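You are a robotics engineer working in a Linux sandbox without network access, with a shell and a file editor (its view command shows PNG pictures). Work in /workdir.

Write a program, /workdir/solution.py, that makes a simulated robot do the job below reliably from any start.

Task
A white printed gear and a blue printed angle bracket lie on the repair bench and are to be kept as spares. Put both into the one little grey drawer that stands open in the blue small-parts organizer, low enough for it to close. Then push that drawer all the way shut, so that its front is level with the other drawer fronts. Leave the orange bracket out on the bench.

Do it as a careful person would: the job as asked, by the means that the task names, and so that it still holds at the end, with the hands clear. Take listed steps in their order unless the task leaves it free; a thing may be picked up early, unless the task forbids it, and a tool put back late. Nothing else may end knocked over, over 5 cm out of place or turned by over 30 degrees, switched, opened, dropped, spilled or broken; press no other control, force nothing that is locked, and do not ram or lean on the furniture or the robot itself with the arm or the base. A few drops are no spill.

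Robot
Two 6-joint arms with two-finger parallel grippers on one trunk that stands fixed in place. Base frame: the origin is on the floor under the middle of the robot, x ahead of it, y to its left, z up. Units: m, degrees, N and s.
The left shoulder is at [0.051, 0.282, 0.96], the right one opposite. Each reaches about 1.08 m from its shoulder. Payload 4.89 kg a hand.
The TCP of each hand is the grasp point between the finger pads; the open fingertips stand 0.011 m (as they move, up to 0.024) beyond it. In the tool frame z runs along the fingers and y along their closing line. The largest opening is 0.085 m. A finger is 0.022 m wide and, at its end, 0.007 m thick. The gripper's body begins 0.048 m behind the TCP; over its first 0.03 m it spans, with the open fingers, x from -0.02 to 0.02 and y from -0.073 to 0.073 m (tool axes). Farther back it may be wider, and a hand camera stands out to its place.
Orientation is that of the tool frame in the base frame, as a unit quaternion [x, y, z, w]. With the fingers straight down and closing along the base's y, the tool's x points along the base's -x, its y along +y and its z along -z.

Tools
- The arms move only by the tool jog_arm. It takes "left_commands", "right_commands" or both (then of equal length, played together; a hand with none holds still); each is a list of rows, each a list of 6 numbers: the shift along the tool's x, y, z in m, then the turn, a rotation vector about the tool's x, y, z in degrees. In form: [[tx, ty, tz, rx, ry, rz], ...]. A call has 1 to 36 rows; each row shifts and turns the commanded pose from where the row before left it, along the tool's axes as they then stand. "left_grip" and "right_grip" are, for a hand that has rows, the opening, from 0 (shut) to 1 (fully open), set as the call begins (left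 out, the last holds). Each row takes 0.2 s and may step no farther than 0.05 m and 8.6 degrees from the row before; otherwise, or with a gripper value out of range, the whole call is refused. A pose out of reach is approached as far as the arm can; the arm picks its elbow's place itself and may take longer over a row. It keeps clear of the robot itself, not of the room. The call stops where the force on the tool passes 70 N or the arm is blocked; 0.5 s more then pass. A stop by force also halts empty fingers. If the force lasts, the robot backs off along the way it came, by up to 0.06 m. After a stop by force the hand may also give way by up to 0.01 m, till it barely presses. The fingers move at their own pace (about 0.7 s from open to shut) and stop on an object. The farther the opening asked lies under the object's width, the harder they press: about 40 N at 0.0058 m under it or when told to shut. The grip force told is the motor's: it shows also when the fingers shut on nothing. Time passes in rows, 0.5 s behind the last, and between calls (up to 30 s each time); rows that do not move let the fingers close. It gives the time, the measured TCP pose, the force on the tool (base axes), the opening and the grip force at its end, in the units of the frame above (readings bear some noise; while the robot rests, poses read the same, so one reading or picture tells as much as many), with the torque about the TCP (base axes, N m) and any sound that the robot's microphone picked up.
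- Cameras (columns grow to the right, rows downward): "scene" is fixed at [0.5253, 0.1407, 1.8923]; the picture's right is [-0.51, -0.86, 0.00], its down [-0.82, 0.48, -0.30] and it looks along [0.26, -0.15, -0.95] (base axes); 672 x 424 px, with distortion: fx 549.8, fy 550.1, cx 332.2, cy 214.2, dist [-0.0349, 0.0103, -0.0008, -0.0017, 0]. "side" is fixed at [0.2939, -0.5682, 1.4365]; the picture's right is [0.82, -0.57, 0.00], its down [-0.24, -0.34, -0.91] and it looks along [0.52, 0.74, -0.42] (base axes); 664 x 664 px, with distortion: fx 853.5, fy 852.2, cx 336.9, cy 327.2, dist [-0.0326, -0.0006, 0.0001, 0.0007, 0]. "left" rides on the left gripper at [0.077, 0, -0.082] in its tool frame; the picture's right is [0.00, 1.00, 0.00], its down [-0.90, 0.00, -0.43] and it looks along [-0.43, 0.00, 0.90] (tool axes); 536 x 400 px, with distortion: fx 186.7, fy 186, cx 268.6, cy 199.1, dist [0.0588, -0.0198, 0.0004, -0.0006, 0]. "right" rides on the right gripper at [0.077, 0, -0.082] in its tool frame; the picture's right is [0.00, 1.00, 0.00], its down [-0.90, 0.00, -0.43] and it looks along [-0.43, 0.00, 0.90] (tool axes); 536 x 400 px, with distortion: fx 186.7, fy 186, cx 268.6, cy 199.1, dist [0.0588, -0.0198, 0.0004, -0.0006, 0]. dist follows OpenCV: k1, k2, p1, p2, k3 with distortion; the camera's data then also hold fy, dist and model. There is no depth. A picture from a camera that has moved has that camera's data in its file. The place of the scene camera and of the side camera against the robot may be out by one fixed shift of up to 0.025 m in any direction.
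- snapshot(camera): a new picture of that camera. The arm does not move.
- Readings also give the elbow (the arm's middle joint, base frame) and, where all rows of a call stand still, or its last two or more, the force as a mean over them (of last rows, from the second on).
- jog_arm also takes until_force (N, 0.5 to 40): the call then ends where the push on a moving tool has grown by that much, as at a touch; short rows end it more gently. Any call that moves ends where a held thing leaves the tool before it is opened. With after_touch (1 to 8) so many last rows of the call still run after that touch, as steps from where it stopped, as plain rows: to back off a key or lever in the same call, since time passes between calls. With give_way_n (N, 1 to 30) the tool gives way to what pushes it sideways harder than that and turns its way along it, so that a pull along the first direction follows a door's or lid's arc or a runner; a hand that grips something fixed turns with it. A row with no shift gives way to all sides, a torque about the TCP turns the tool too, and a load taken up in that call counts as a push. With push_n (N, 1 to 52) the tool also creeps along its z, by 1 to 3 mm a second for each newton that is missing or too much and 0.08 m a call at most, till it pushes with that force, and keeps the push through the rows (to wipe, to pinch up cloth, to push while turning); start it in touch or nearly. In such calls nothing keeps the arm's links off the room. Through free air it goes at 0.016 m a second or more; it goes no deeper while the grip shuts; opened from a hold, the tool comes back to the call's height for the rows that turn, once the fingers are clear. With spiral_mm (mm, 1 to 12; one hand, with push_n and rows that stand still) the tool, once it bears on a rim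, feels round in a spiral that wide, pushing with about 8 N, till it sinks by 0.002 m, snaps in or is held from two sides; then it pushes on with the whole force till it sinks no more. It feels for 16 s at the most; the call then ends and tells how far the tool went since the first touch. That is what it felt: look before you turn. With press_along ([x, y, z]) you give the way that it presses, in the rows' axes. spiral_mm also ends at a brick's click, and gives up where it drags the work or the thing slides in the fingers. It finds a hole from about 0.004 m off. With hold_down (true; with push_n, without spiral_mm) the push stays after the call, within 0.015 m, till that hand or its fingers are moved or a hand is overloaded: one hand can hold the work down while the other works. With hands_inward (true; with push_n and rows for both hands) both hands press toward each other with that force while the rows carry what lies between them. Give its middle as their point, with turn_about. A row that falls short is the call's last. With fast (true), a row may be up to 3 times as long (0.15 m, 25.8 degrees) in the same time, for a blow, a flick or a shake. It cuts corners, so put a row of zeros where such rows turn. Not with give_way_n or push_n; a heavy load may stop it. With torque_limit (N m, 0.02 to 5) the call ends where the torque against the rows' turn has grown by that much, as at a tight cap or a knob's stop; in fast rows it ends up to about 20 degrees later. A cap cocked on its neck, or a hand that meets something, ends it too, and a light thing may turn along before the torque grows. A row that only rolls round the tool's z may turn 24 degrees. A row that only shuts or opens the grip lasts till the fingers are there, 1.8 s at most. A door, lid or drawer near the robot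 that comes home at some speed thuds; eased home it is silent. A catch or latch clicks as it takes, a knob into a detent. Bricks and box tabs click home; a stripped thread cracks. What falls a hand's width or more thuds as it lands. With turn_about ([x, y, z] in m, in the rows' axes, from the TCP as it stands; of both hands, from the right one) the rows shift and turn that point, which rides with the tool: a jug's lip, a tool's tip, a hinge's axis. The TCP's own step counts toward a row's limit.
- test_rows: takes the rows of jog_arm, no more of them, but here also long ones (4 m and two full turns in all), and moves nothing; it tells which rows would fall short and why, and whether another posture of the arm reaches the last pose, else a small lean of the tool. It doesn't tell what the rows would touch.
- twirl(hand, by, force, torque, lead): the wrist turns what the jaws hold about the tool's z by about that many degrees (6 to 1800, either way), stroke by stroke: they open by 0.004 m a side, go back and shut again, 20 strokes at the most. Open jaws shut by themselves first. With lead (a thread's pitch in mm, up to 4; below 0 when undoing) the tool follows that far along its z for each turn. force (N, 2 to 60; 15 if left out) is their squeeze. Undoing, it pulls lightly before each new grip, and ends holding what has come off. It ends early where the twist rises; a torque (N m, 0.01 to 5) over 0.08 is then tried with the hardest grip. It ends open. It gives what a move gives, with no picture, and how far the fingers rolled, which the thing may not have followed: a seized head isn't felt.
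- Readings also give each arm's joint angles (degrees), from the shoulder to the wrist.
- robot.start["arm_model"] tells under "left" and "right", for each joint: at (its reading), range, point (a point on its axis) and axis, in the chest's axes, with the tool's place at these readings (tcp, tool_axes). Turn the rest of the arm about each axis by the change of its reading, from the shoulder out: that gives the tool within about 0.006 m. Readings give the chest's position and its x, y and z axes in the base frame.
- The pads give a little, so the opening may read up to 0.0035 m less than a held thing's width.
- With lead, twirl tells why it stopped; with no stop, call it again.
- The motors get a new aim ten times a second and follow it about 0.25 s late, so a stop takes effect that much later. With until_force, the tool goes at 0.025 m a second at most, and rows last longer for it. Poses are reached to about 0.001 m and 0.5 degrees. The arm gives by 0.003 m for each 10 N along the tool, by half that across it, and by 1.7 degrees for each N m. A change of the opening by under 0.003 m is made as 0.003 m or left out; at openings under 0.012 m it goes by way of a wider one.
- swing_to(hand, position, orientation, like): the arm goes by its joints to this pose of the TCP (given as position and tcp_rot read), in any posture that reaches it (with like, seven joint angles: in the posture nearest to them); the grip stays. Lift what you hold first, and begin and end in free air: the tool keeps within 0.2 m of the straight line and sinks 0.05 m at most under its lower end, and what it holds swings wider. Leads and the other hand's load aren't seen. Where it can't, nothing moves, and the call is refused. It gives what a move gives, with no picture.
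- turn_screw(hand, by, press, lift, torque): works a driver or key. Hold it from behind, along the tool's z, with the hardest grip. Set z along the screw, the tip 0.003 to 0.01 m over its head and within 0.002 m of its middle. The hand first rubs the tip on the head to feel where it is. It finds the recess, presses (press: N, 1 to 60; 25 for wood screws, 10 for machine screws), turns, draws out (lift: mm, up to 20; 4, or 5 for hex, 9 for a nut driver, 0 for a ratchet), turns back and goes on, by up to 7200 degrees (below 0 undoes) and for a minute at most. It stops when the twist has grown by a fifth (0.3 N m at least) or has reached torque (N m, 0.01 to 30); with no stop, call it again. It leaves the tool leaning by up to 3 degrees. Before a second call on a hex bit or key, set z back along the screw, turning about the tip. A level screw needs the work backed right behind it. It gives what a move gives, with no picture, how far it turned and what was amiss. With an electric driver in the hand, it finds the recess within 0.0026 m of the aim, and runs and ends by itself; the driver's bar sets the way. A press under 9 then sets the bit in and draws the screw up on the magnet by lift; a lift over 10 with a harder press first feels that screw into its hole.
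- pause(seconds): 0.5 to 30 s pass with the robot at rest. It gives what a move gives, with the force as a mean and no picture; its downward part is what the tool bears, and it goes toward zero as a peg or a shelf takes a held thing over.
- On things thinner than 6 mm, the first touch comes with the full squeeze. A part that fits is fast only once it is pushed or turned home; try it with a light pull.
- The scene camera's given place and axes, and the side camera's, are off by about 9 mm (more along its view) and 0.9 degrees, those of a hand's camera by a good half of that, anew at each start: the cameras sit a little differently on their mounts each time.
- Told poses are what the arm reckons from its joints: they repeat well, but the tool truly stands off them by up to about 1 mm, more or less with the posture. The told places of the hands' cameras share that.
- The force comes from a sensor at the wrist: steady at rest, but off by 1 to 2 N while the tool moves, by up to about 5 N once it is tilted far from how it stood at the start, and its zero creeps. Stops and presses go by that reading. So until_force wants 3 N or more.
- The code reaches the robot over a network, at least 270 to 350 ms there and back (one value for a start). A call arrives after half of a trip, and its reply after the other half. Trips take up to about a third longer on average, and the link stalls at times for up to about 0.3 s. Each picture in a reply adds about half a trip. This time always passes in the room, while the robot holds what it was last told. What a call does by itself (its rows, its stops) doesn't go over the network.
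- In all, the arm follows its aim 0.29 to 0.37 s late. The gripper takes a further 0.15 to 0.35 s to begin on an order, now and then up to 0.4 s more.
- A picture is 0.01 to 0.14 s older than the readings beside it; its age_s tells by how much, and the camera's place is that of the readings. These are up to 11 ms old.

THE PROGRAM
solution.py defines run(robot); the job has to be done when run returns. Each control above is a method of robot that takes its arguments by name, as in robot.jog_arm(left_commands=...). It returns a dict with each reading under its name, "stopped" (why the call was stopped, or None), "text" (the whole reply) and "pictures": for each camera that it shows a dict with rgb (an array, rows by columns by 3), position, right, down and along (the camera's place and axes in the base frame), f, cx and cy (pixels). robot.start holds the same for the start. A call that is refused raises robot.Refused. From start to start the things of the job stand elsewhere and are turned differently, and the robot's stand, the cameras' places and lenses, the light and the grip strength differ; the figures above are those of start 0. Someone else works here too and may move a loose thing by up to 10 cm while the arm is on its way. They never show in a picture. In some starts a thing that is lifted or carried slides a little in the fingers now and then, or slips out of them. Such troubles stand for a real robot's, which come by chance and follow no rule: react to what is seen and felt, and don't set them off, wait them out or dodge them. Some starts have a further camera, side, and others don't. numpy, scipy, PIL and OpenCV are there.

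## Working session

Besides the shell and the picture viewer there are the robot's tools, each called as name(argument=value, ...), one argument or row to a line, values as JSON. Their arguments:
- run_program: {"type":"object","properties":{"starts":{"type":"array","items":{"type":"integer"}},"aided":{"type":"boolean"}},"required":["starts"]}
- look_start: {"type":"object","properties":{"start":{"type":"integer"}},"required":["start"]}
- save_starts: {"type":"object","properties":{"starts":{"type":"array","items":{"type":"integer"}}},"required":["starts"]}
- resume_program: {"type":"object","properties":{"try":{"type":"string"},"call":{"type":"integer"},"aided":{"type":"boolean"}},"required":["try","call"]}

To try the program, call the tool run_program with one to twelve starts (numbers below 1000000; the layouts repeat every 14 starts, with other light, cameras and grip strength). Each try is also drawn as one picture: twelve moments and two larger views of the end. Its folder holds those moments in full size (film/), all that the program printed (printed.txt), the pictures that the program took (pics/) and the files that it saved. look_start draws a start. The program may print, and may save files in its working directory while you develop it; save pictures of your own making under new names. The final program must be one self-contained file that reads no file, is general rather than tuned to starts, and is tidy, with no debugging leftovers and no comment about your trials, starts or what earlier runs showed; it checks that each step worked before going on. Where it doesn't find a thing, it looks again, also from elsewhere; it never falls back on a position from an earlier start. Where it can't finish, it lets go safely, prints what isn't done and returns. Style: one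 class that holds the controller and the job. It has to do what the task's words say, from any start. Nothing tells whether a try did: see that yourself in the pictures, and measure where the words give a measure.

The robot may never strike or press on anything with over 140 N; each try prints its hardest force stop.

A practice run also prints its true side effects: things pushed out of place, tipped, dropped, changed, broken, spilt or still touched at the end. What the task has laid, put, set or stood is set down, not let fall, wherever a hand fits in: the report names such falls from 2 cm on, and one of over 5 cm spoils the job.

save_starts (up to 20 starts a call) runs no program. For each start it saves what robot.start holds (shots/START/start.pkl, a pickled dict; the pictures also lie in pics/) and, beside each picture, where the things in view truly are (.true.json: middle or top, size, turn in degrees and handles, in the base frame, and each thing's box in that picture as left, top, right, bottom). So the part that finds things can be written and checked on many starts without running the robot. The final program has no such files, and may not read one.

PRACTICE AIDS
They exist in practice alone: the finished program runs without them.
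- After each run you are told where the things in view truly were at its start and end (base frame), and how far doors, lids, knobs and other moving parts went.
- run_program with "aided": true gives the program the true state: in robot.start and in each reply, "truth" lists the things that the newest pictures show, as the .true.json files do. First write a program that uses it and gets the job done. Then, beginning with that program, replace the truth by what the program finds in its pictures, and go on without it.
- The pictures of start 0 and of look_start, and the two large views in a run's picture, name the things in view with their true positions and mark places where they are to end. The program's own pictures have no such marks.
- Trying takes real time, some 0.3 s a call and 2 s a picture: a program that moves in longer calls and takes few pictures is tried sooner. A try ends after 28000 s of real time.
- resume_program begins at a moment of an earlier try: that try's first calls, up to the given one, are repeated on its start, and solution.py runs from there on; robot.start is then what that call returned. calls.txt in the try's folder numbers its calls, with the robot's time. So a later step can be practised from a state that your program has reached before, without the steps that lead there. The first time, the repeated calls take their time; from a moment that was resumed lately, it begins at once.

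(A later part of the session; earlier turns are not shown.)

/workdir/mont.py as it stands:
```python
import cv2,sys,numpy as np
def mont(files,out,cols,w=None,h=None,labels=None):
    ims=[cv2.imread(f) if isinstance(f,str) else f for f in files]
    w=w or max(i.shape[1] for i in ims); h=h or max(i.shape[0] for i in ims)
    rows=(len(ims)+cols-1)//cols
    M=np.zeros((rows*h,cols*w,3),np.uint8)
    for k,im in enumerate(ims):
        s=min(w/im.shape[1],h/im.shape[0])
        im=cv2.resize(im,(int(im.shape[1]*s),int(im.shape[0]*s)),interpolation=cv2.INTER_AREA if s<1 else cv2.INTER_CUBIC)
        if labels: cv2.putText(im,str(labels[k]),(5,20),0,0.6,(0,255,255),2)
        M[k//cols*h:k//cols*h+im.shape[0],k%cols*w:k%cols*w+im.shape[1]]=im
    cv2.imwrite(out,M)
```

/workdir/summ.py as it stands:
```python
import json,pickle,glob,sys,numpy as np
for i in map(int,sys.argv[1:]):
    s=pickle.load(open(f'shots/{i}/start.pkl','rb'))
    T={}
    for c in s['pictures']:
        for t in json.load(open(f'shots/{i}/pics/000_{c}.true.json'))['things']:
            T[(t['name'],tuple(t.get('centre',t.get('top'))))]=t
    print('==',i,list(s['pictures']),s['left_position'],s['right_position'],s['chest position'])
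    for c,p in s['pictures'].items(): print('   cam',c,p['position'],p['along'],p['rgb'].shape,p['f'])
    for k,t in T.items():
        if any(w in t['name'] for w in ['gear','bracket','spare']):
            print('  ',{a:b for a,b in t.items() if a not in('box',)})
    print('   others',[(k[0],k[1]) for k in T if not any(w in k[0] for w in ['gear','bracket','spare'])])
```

View /workdir/v/h.png

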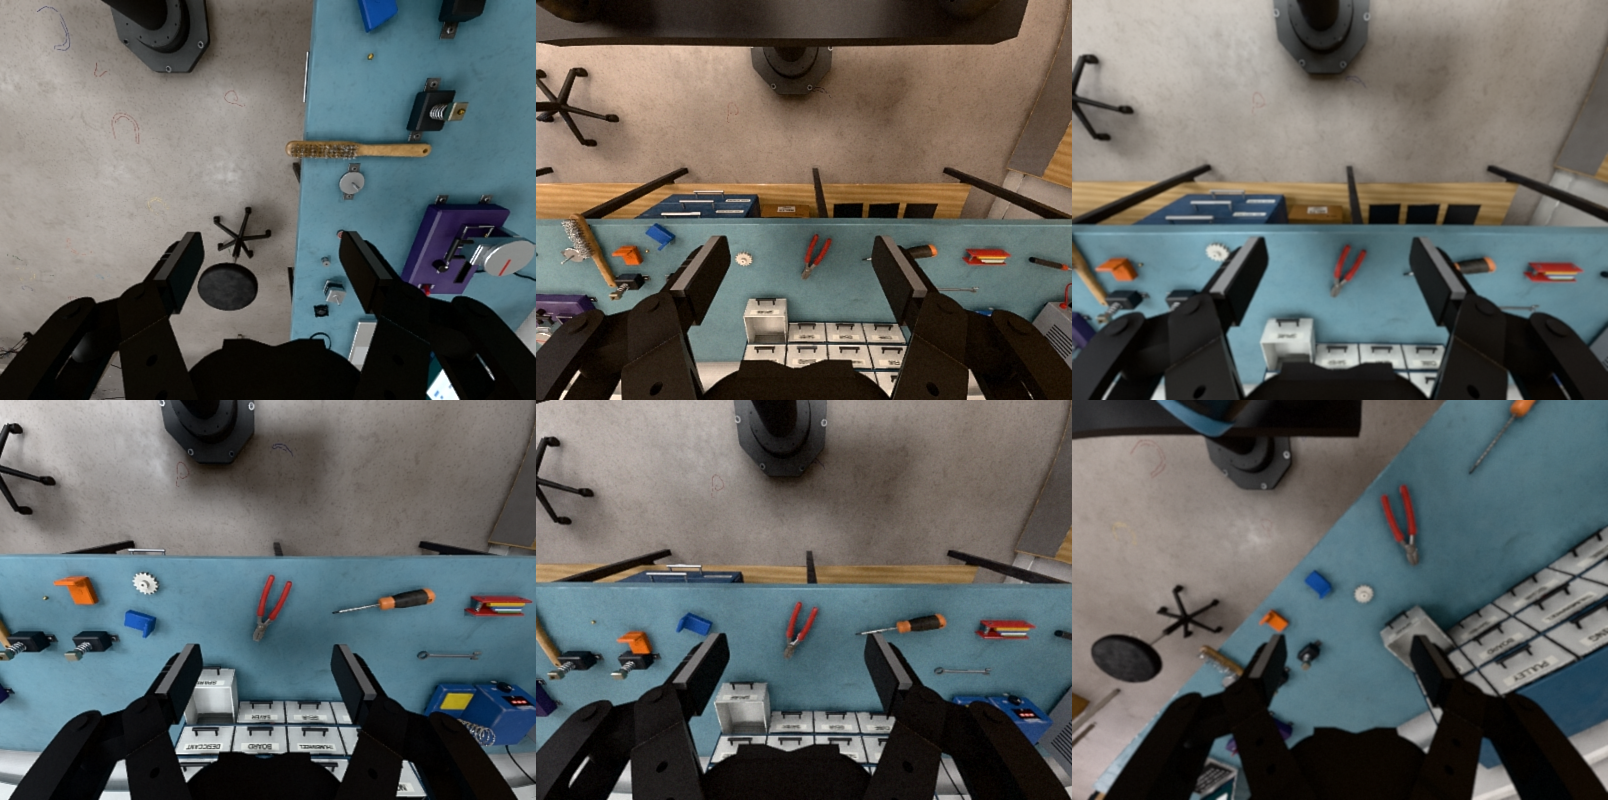

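View /workdir/v/s.png

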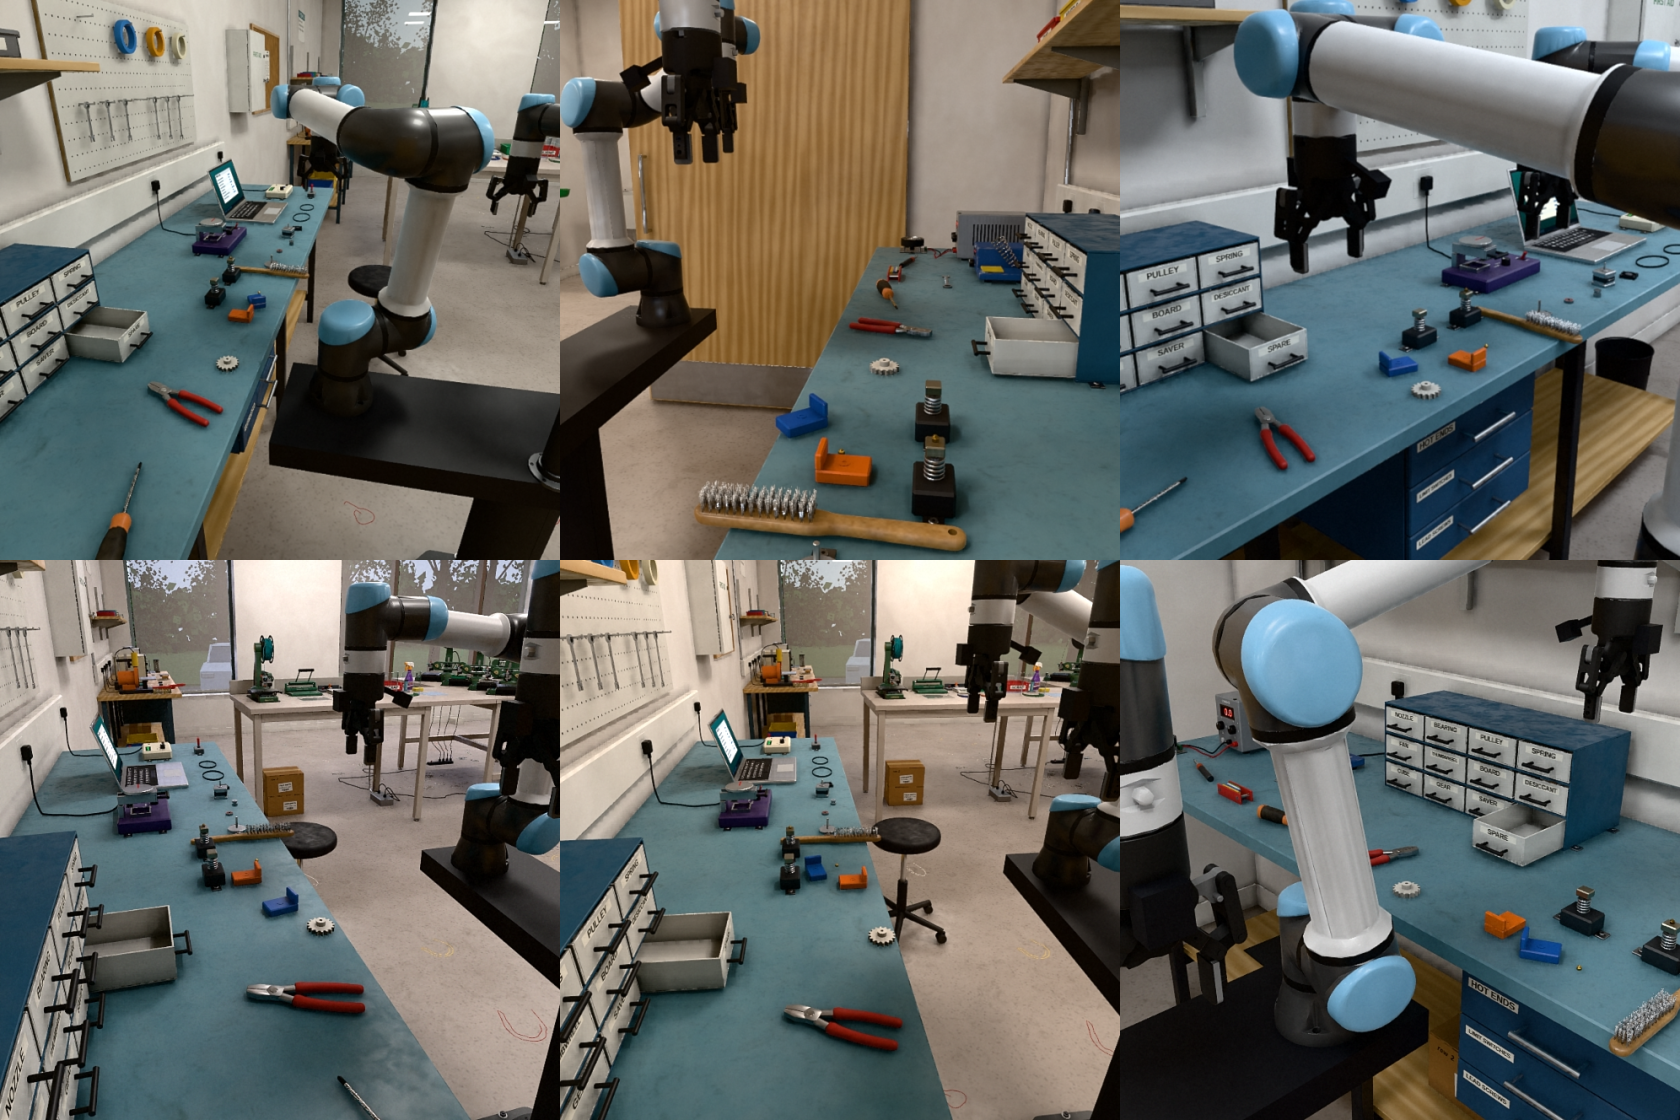

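```bash
cd /workdir
cat > solution.py <<'E'
import numpy as np, pickle, time
from scipy.spatial.transform import Rotation as Rot
def frame(yaw,tilt):
    return (Rot.from_euler('z',yaw,degrees=True)*Rot.from_euler('y',180-tilt,degrees=True)).as_matrix()
def run(robot):
    st={'r':robot.start}
    log=[]
    def move(h,p,R,**kw):
        r=st['r']; p0=np.array(r[h+'_position']); R0=Rot.from_quat(r[h+'_tcp_rot']).as_matrix()
        rv=Rot.from_matrix(R0.T@R).as_rotvec(); d=np.array(p)-p0
        n=int(max(1,np.ceil(np.linalg.norm(d)/0.045),np.ceil(np.degrees(np.linalg.norm(rv))/8)))
        rows=[]
        for k in range(n):
            Rk=R0@Rot.from_rotvec(rv*k/n).as_matrix()
            rows.append(list(Rk.T@d/n)+list(np.degrees(rv/n)))
        rows.append([0]*6)
        t=time.time()
        r=robot.jog_arm(**{h+'_commands':rows},**kw); st['r']=r
        Rm=Rot.from_quat(r[h+'_tcp_rot']).as_matrix()
        print('move',np.round(p,3),'err',np.round(np.array(r[h+'_position'])-p,4),np.round(Rot.from_matrix(R.T@Rm).as_rotvec(degrees=True),2),r['stopped'],list(r['pictures']),r[h+'_joint angles'],r[h+'_wrist_force'],r['time_s'],round(time.time()-t,1))
        return r
    def snap(*cams):
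        for c in cams:
            t=time.time()
            r=robot.snapshot(camera=c); log.append((c,r)); print('snap',c,list(r['pictures']),round(time.time()-t,1))
    r=move('left',[0.72,0.2,1.18],frame(0,0)); print(r['text']); print(r.keys())
    snap('left','side'); print(log[0][1]['text'],log[0][1].keys())
    for p,y,t in [([0.85,0.2,1.1],0,25),([0.9,0.196,1.03],0,30),([0.85,0.1,1.05],35,30),([0.85,0.3,1.05],-35,30),([0.8,0.196,1.0],0,40),
                  ([0.79,0.097,1.0],0,0),([0.79,0.097,1.0],60,0),([0.79,0.097,1.0],-70,0),([0.77,0.097,0.96],0,0),([0.77,0.097,1.05],0,30)]:
        move('left',p,frame(y,t)); snap('left')
    move('left',[0.7,0.1,1.05],frame(0,0),left_grip=0.0); snap('left','side')
    move('left',[0.7,0.1,1.05],frame(-35,0)); snap('side')
    move('left',[0.7,0.1,1.05],frame(55,0)); snap('side')
    move('left',[0.7,0.1,1.05],frame(55,0),left_grip=0.25); snap('side')
    move('left',[0.7,0.1,1.05],frame(55,0),left_grip=0.55); snap('side')
    move('left',[0.6,0.3,1.2],frame(0,0),left_grip=1.0)
    for p,y,t in [([0.76,-0.15,1.05],0,0),([0.76,-0.15,1.03],70,0),([0.76,-0.15,1.03],-70,0),([0.76,-0.15,1.03],0,25)]:
        move('right',p,frame(y,t)); snap('right')
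    rows=[[-0.3,0,0,0,0,0],[0,0,0,0,0,170]]
    r=robot.test_rows(right_commands=rows); print(r)
    r=robot.test_rows(right_commands=[[0,0,-0.1,0,0,0]]); print(r)
    pickle.dump(log,open('log.pkl','wb'))
E
```

```text
(no output)
```

run_program(
  starts=[0],
  aided=true,
)

```text
start 0: the program ran to its end; ended at 68 s after 45 calls; force stops 0; side effects: none; picture: runs/002_start0/film.png
truly, at the start (base frame, m): printed gear middle [0.77, 0.097, 0.909], turned 107.0 degrees; spare compartment top [0.984, 0.196, 0.908], turned -90.0 degrees; printed bracket middle [0.761, -0.164, 0.92], turned -175.0 degrees; spare drawer middle [0.997, 0.196, 0.925], slid to 0.13 (shut 0.0, open 0.16); printed bracket middle [0.7, -0.1, 0.918], turned 180.0 degrees; new brass nozzle middle [0.69, -0.14, 0.904], turned 180.0 degrees; wire brush middle [0.693, -0.283, 0.918], turned 178.0 degrees; pliers middle [0.718, 0.342, 0.908], turned -20.0 degrees; worn brass nozzle middle [0.8, -0.22, 0.974], turned -90.0 degrees
truly, at the end (base frame, m): printed gear middle [0.77, 0.097, 0.909], turned 107.0 degrees; spare compartment top [0.984, 0.196, 0.908], turned -90.0 degrees; printed bracket middle [0.761, -0.164, 0.92], turned -175.0 degrees; spare drawer middle [0.997, 0.196, 0.925], slid to 0.13 (shut 0.0, open 0.16); worn brass nozzle middle [0.8, -0.22, 0.974], turned -90.0 degrees; printed bracket middle [0.7, -0.1, 0.918], turned 180.0 degrees; new brass nozzle middle [0.69, -0.14, 0.904], turned 180.0 degrees; wire brush middle [0.693, -0.283, 0.918], turned 178.0 degrees; hot end drawer middle [0.836, -0.12, 0.731], slid to 0.0 (shut 0.0, open 0.37); pliers middle [0.718, 0.342, 0.908], turned -20.0 degrees; test rig motor clamp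 middle [0.939, -0.456, 0.988], turned to -0.0 degrees (shut 0.0, open 110.0); ball bearing middle [0.7, -0.48, 0.903], turned 180.0 degrees; test rig flywheel middle [0.948, -0.456, 1.006], turned to 0.0 degrees (shut 0.0, open 360.0); limit switch drawer middle [0.836, -0.12, 0.627], slid to 0.0 (shut 0.0, open 0.37); test rig speed dial middle [0.91, -0.535, 0.945], turned to 0.0 degrees (shut 0.0, open 120.0); belt pulley middle [0.67, -0.56, 0.908], turned 180.0 degrees
truly, parts that move: spare drawer slides from 0 (shut) to 160 (open) mm: 130 at the start, 130 to 130 on the way, 130 at the end; spring drawer slides from 0 (shut) to 160 (open) mm: 0 at the start, 0 to 0 on the way, 0 at the end; pulley drawer slides from 0 (shut) to 160 (open) mm: 0 at the start, 0 to 0 on the way, 0 at the end; desiccant drawer slides from 0 (shut) to 160 (open) mm: 0 at the start, 0 to 0 on the way, 0 at the end; board drawer slides from 0 (shut) to 160 (open) mm: 0 at the start, 0 to 0 on the way, 0 at the end; saver drawer slides from 0 (shut) to 160 (open) mm: 0 at the start, 0 to 0 on the way, 0 at the end; bearing drawer slides from 0 (shut) to 160 (open) mm: 0 at the start, 0 to 0 on the way, 0 at the end; thumbwheel drawer slides from 0 (shut) to 160 (open) mm: 0 at the start, 0 to 0 on the way, 0 at the end
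p': [0.984, 0.196, 0.908], 'size': [0.118, 0.152], 'yaw': -90.0}, {'name': 'printed bracket', 'centre': [0.761, -0.164, 0.92], 'size': [0.06, 0.04, 0.036], 'yaw': -175.0, 'tilt': 3, 'foot_top_z': [0.9, 0.939]}, {'name': 'spare drawer', 'centre': [0.997, 0.196, 0.925], 'handles': [[0.876, 0.196, 0.927]], 'moves': 'slides', 'axis': [-1.0, 0.0, 0.0], 'now': 0.13, 'shut_open': [0.0, 0.16]}, {'name': 'worn brass nozzle', 'centre': [0.8, -0.22, 0.974], 'size': [0.008, 0.007, 0.008], 'yaw': -90.0, 'tilt': 0, 'foot_top_z': [0.97, 0.978]}, {'name': 'printed bracket', 'centre': [0.7, -0.1, 0.918], 'size': [0.06, 0.04, 0.036], 'yaw': 180.0, 'tilt': 0, 'foot_top_z': [0.9, 0.936]}, {'name': 'new brass nozzle', 'centre': [0.69, -0.14, 0.904], 'size': [0.008, 0.007, 0.008], 'yaw': 180.0, 'tilt': 0, 'foot_top_z': [0.9, 0.908]}, {'name': 'wire brush', 'centre': [0.693, -0.283, 0.918], 'size': [0.266, 0.03, 0.04], 'yaw': 178.0, 'tilt': 178, 'foot_top_z': [0.895, 0.941], 'handles': [[0.769, -0.285, 0.906]]}, {'name': 'hot end drawer', 'centre': [0.836, -0.12, 0.731], 'handles': [[0.651, -0.12, 0.751]], 'moves': 'slides', 'axis': [-1.0, 0.0, 0.0], 'now': 0.0, 'shut_open': [0.0, 0.37]}, {'name': 'pliers', 'centre': [0.718, 0.342, 0.908], 'size': [0.173, 0.04, 0.016], 'yaw': -20.0, 'tilt': 1, 'foot_top_z': [0.898, 0.917], 'handles': [[0.683, 0.363, 0.907]]}, {'name': 'test rig motor clamp', 'centre': [0.939, -0.456, 0.988], 'handles': [[0.872, -0.456, 0.984]], 'moves': 'turns', 'axis': [0.0, 1.0, 0.0], 'pivot': [0.998, -0.456, 0.976], 'now': -0.0, 'shut_open': [0.0, 110.0]}, {'name': 'ball bearing', 'centre': [0.7, -0.48, 0.903], 'size': [0.022, 0.022, 0.007], 'yaw': 180.0, 'tilt': 0, 'foot_top_z': [0.9, 0.907]}, {'name': 'test rig flywheel', 'centre': [0.948, -0.456, 1.006], 'moves': 'turns',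 'axis': [0.0, 0.0, 1.0], 'pivot': [0.948, -0.456, 1.002], 'now': 0.0, 'shut_open': [0.0, 360.0]}, {'name': 'limit switch drawer', 'centre': [0.836, -0.12, 0.627], 'handles': [[0.651, -0.12, 0.647]], 'moves': 'slides', 'axis': [-1.0, 0.0, 0.0], 'now': 0.0, 'shut_open': [0.0, 0.37]}, {'name': 'test rig speed dial', 'centre': [0.91, -0.535, 0.945], 'handles': [[0.91, -0.535, 0.947]], 'moves': 'turns', 'axis': [0.0, 0.0, -1.0], 'pivot': [0.91, -0.535, 0.935], 'now': 0.0, 'shut_open': [0.0, 120.0]}, {'name': 'cross screwdriver', 'centre': [0.7, 0.6, 0.915], 'size': [0.204, 0.034, 0.031], 'yaw': -75.0, 'tilt': 0, 'foot_top_z': [0.9, 0.931], 'handles': [[0.686, 0.654, 0.915]]}], 'pictures': {}}
```

```bash
cd /workdir; ls runs/002_start0 runs/002_start0/pics | head -30; cut -c1-420 runs/002_start0/printed.txt | grep -v '^snap' | head -90; head -5 runs/002_start0/calls.txt | cut -c1-300
```

```text
runs/002_start0:
calls.txt
film
film.png
log.pkl
pics
printed.txt
solution.py

runs/002_start0/pics:
000_left.json
000_left.png
000_right.json
000_right.png
000_scene.json
000_scene.png
000_side.json
000_side.png
002_left.json
002_left.png
003_side.json
003_side.png
006_left.json
006_left.png
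008_left.json
008_left.png
010_left.json
010_left.png
013_left.json
013_left.png
move [0.72 0.2  1.18] err [ 0.      0.0004 -0.0003] [0.   0.11 0.11] None [] [7.3, 28.1, 0.0, 49.0, 77.1, 90.0, 7.2] [0.1, 0.2, 0.3] 2.2 2.9
time_s: 2.2
left_position: [0.72, 0.2004, 1.1797]
left_tcp_rot: [0.001, 1.0, 0.0, -0.001]
left_wrist_force: [0.1, 0.2, 0.3]
left_ft_torque: [-0.03, 0.03, 0.02]
left_width: 0.0851
left_grasp_force: 0.0
left_joint angles: [7.3, 28.1, 0.0, 49.0, 77.1, 90.0, 7.2]
left_elbow: [0.258, 0.3878, 1.335]
right_position: [0.4617, -0.1074, 1.195]
right_tcp_rot: [0.0, 1.0, 0.0, 0.0]
right_wrist_force: [-0.1, 0.2, 0.0]
right_ft_torque: [-0.02, -0.01, 0.01]
right_width: 0.0851
right_grasp_force: 0.0
right_joint angles: [22.6, 0.3, 0.0, 82.0, 82.3, 90.0, 22.6]
right_elbow: [0.0602, -0.413, 1.3849]
left joints allow a turn about the tool's z of: [180.0, -160.0]
chest position: [0.0003, -0.0001, 0.96]
chest axes: [[1.0, -0.0001, 0.0], [0.0001, 1.0, -0.0001], [0.0, 0.0001, 1.0]]
dict_keys(['stopped', 'text', 'time_s', 'left_position', 'left_tcp_rot', 'left_wrist_force', 'left_ft_torque', 'left_width', 'left_grasp_force', 'left_joint angles', 'left_elbow', 'right_position', 'right_tcp_rot', 'right_wrist_force', 'right_ft_torque', 'right_width', 'right_grasp_force', 'right_joint angles', 'right_elbow', "left joints allow a turn about the tool's z of", 'chest position', 'chest axes', 'truth', '
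taken dict_keys(['stopped', 'text', 'taken', 'truth', 'pictures'])
move [0.85 0.2  1.1 ] err [-0.0001  0.0006  0.0002] [-0.02  0.04 -0.11] None [] [7.0, 32.6, 0.0, 63.3, 120.6, 93.0, 6.5] [-0.6, -1.0, 0.2] 5.4 2.7
move [0.9   0.196 1.03 ] err [-0.0001  0.0006  0.0001] [-0.06 -0.02 -0.22] None [] [7.0, 40.1, 0.0, 64.0, 133.9, 93.5, 6.2] [-0.6, -1.4, 1.0] 7.5 1.8
move [0.85 0.1  1.05] err [-0.0004 -0.0002  0.0007] [ 0.09 -0.25  0.13] None [] [19.7, 44.2, 0.0, 51.2, 113.9, 114.2, 50.7] [-0.7, -1.0, 0.2] 10.2 2.8
move [0.85 0.3  1.05] err [0.     0.0001 0.0001] [ 0.21 -0.1  -0.1 ] None [] [-7.1, 29.8, 0.0, 76.3, 129.3, 70.2, -37.9] [0.2, -2.0, 1.0] 13.8 4.1
move [0.8   0.196 1.   ] err [ 0.0006  0.     -0.001 ] [-0.22 -0.13  0.08] None [] [8.7, 28.9, 0.0, 93.8, 162.5, 95.8, 6.6] [-0.6, -1.7, 0.8] 16.5 2.7
move [0.79  0.097 1.   ] err [0.0001 0.     0.0004] [-0.    0.   -0.11] None [] [14.2, 44.1, 0.0, 49.2, 93.3, 90.0, 14.4] [0.0, 0.0, -0.5] 19.5 3.5
move [0.79  0.097 1.   ] err [ 0.0003 -0.0003 -0.0003] [-0.16  0.04  0.1 ] None [] [14.2, 44.2, 0.0, 49.2, 93.3, 90.0, 74.1] [0.1, 0.1, 0.1] 22.8 3.6
move [0.79  0.097 1.   ] err [ 0.0004 -0.0002  0.0001] [ 0.09 -0.07 -0.2 ] None [] [14.2, 44.1, 0.0, 49.2, 93.3, 89.9, -55.6] [-0.1, -0.1, 0.0] 27.9 5.0
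move [0.77  0.097 0.96 ] err [-0.0003  0.     -0.0007] [ 0.11  0.   -0.  ] None [] [14.6, 41.8, 0.0, 59.3, 101.1, 89.9, 14.6] [0.0, 0.0, 0.6] 31.4 7.2
move [0.77  0.097 1.05 ] err [0.     0.0001 0.0006] [-0.22 -0.27  0.06] None [] [17.3, 27.9, 0.0, 80.6, 137.5, 98.7, 15.0] [-0.2, -1.5, 1.1] 34.0 5.2
move [0.7  0.1  1.05] err [-0.0005 -0.0002  0.0001] [-0.23  0.23  0.34] None [] [15.8, 30.1, 0.0, 65.0, 94.9, 90.2, 15.6] [0.6, -0.6, 0.2] 36.6 5.7
move [0.7  0.1  1.05] err [0.0008 0.     0.0002] [ 0.22 -0.07 -0.2 ] None [] [15.7, 30.1, 0.0, 65.2, 95.2, 89.7, -19.2] [-0.1, -0.2, 0.0] 39.8 5.8
move [0.7  0.1  1.05] err [-0.0008 -0.0003  0.    ] [ 0.21 -0.15  0.08] None [] [15.8, 29.8, 0.0, 65.6, 95.6, 90.0, 70.7] [0.0, -0.2, -0.1] 44.0 4.0
move [0.7  0.1  1.05] err [0.0002 0.0005 0.    ] [-0.26 -0.    0.23] None [] [15.8, 30.2, 0.0, 65.0, 94.8, 90.1, 70.6] [0.0, -0.4, 0.0] 45.9 1.6
move [0.7  0.1  1.05] err [0.0001 0.0006 0.0001] [ 0.21 -0.15 -0.28] None [] [15.7, 29.8, 0.0, 65.6, 95.6, 90.0, 71.1] [0.4, -0.2, -0.1] 48.5 1.7
move [0.6 0.3 1.2] err [ 0.0006  0.     -0.0001] [0.34 0.34 0.11] None [] [-1.7, 6.9, 0.0, 74.2, 80.8, 89.6, -1.8] [0.0, -0.5, 0.1] 51.6 2.6
move [ 0.76 -0.15  1.05] err [-0.0003 -0.0001  0.    ] [0. 0. 0.] None [] [10.8, 35.4, 0.0, 56.7, 92.1, 90.0, 10.7] [-0.5, -0.9, -0.3] 54.5 3.4
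move [ 0.76 -0.15  1.03] err [0.0001 0.     0.0002] [-0.16  0.03  0.11] None [] [10.8, 35.7, 0.0, 59.0, 94.6, 89.9, -59.1] [-0.4, -0.2, 0.6] 58.1 3.3
move [ 0.76 -0.15  1.03] err [0.     0.0001 0.0002] [0.   0.   0.05] None [] [10.8, 35.7, 0.0, 59.1, 94.8, 90.0, 80.8] [-0.4, -0.1, -0.1] 63.4 6.1
move [ 0.76 -0.15  1.03] err [-0.0002  0.0001  0.0009] [-0.27 -0.18 -0.17] None [] [12.4, 25.4, 0.0, 84.9, 135.1, 94.9, 11.1] [-1.7, 0.0, -0.5] 67.0 3.1
{'stopped': None, 'text': 'right hand would fall short: row 1, 2 (row 1: joint 3 at its end (1 is at the shoulder); short by 0.076 m and 0.0 degrees; no clear posture reaches the last pose from here)', 'right hand would fall short': 'row 1, 2 (row 1: joint 3 at its end (1 is at the shoulder); short by 0.076 m and 0.0 degrees; no clear posture reaches the last pose from here)', 'truth': [{'name': 'printed gear', 'cent
{'stopped': None, 'text': 'every row is in reach', 'every row is in reach': '', 'truth': [{'name': 'printed gear', 'centre': [0.77, 0.097, 0.909], 'size': [0.049, 0.049, 0.018], 'yaw': 107.0, 'tilt': 0, 'foot_top_z': [0.9, 0.918]}, {'name': 'spare compartment', 'top': [0.984, 0.196, 0.908], 'size': [0.118, 0.152], 'yaw': -90.0}, {'name': 'printed bracket', 'centre': [0.761, -0.164, 0.92], 'size': [0.06, 0.04, 0.036],
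1 2.2 s jog_arm
2 2.6 s snapshot
3 3.2 s snapshot
4 5.4 s jog_arm
5 5.7 s snapshot
```

```bash
cd /workdir; ls runs/002_start0/pics/*.png | xargs -n1 basename | tr '\n' ' '; python3 -c "
from mont import *
import glob
L=sorted(glob.glob('runs/002_start0/pics/*_left.png'))[1:]
mont(L,'v/h.png',3,labels=[l[-12:-9] for l in L])
L=sorted(glob.glob('runs/002_start0/pics/*_side.png'))[2:]
mont(L[:5],'v/s.png',3,labels=[l[-12:-9] for l in L])
"
```

```text
000_left.png 000_right.png 000_scene.png 000_side.png 002_left.png 003_side.png 006_left.png 008_left.png 010_left.png 013_left.png 016_left.png 018_left.png 021_left.png 024_left.png 026_left.png 029_left.png 031_left.png 032_side.png 035_side.png 037_side.png 040_side.png 042_side.png 046_right.png 049_right.png 052_right.png 054_right.png 
```

View /workdir/v/h.png

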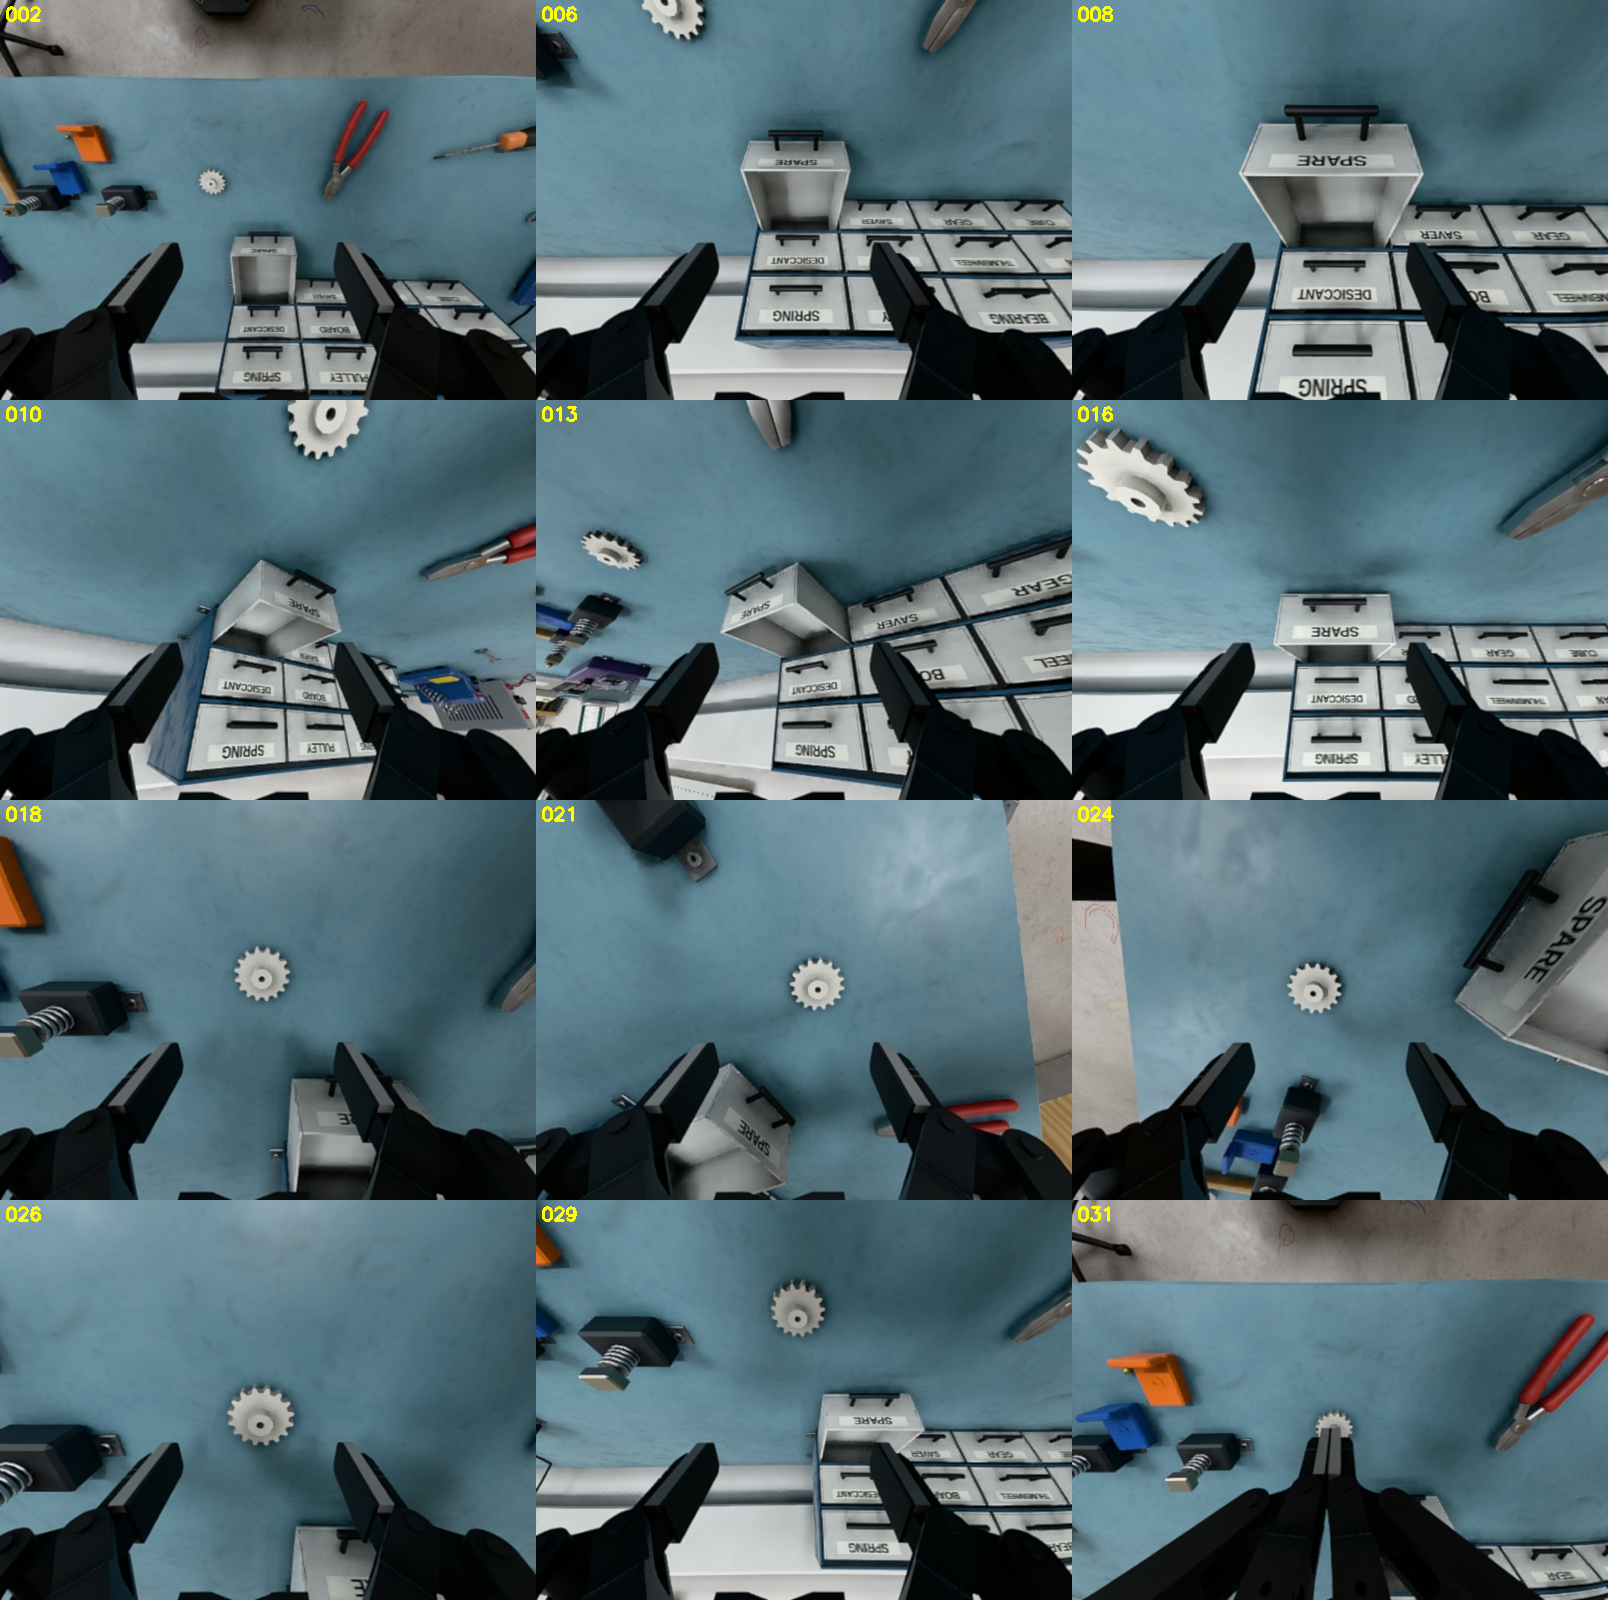

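View /workdir/v/s.png

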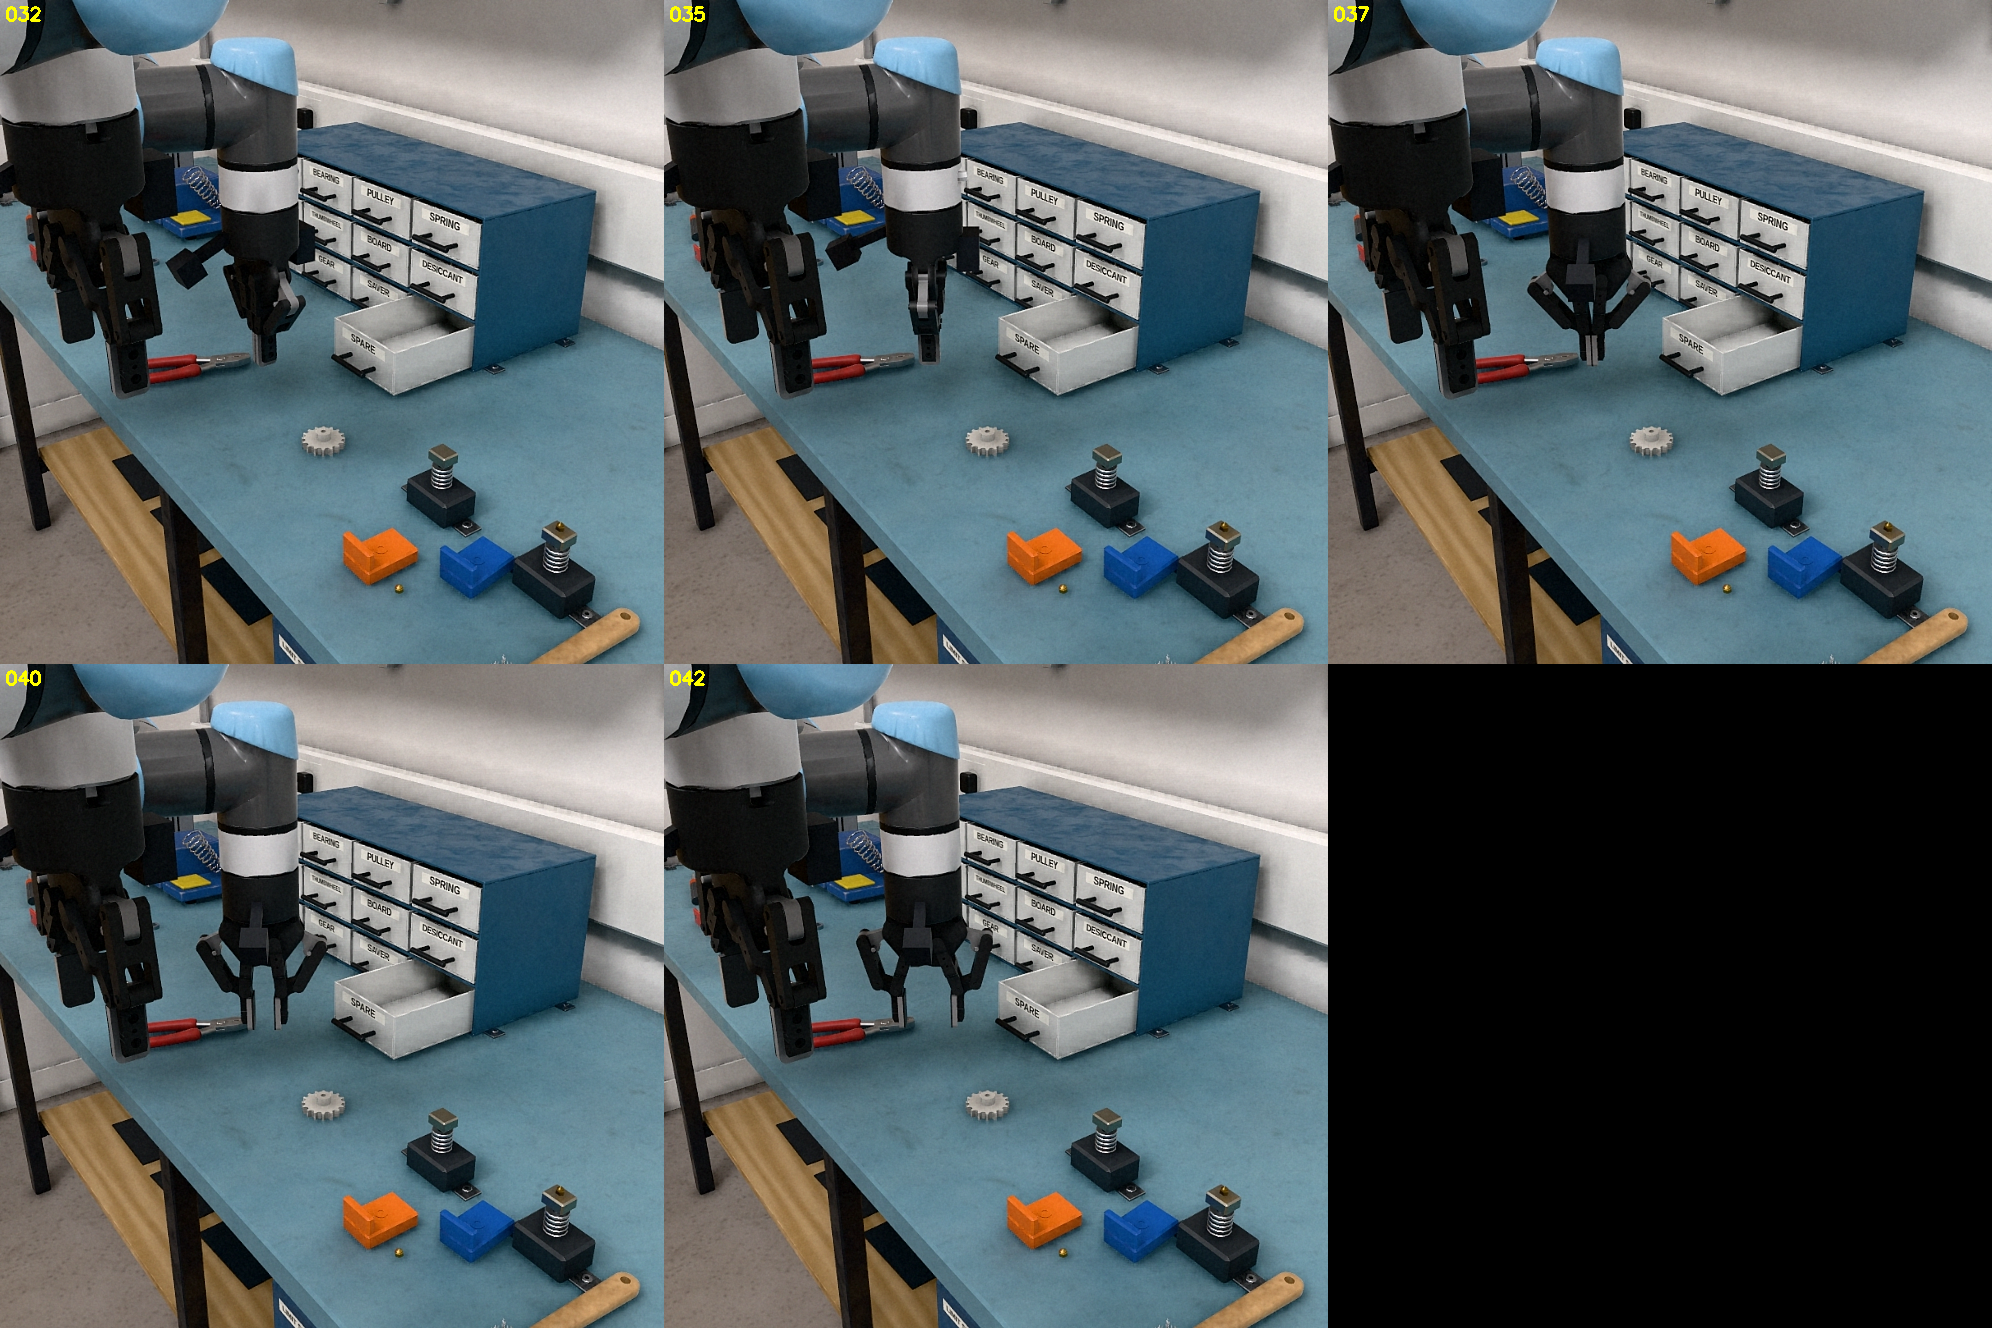

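```bash
cd /workdir; cat > dev.py <<'E'
import json,cv2,numpy as np,pickle
from scipy.spatial.transform import Rotation as Rot
np.set_printoptions(precision=4,suppress=True,linewidth=160)
def load(path):
    d=json.load(open(path.replace('.png','.json'))); d={k:(np.array(v) if isinstance(v,list) else v) for k,v in d.items()}
    d['rgb']=cv2.imread(path)[:,:,::-1].copy(); return d
def proj(p,X,dt=None,dr=None):
    R=np.array([p['right'],p['down'],p['along']]).T; t=p['position']
    if dt is not None: t=t+R@dt; R=R@Rot.from_rotvec(dr).as_matrix()
    c=(X-t)@R; x=c[...,0]/c[...,2]; y=c[...,1]/c[...,2]; k1,k2,p1,p2,k3=p['dist']; r2=x*x+y*y
    g=1+r2*(k1+r2*(k2+r2*k3))
    return np.stack([p['f']*(x*g+2*p1*x*y+p2*(r2+2*x*x))+p['cx'],p['fy']*(y*g+p1*(r2+2*y*y)+2*p2*x*y)+p['cy']],-1)
def frame(yaw,tilt):
    return (Rot.from_euler('z',yaw,degrees=True)*Rot.from_euler('y',180-tilt,degrees=True)).as_matrix()
E
cat > t2.py <<'E'
from dev import *
from mont import mont
out=[]
for f,yaw,ax in (('035',-35,0),('037',55,1),('040',55,1)):
    p=load(f'runs/002_start0/pics/{f}_side.png'); R=frame(yaw,0); P=np.array([0.7,0.1,1.05])
    a,b=np.meshgrid(np.arange(-0.13,0.13,0.0005),np.arange(-0.22,0.06,0.0005))
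    X=P+a[...,None]*R[:,ax]+b[...,None]*R[:,2]
    uv=proj(p,X).astype(np.float32)
    im=cv2.remap(p['rgb'][:,:,::-1].copy(),uv[...,0],uv[...,1],cv2.INTER_CUBIC)
    im=(255*(im/255.)**0.55).astype(np.uint8)
    for k in range(-12,13,2):
        x=int((k*0.01+0.13)/0.0005); cv2.line(im,(x,0),(x,8),(0,0,255)); cv2.putText(im,str(k),(x-8,22),0,0.4,(0,0,255))
        for m in range(-22,6,2): cv2.circle(im,(x,int((m*0.01+0.22)/0.0005)),1,(0,255,255),-1)
    for m in range(-20,6,2): cv2.putText(im,str(m),(0,int((m*0.01+0.22)/0.0005)+4),0,0.4,(0,0,255))
    out.append(im)
mont(out,'v/s.png',3)
E
python3 t2.py; python3 -c "
import cv2
from mont import mont
o=[]
for f,(x,y,w) in (('008',(150,90,230)),('010',(190,130,230)),('013',(160,130,230))):
    im=cv2.imread(f'runs/002_start0/pics/{f}_left.png')[y:y+260,x:x+w]
    o.append(cv2.resize(im,None,fx=2.5,fy=2.5,interpolation=cv2.INTER_CUBIC))
mont(o,'v/h.png',3)
"
```

```text
(no output)
```

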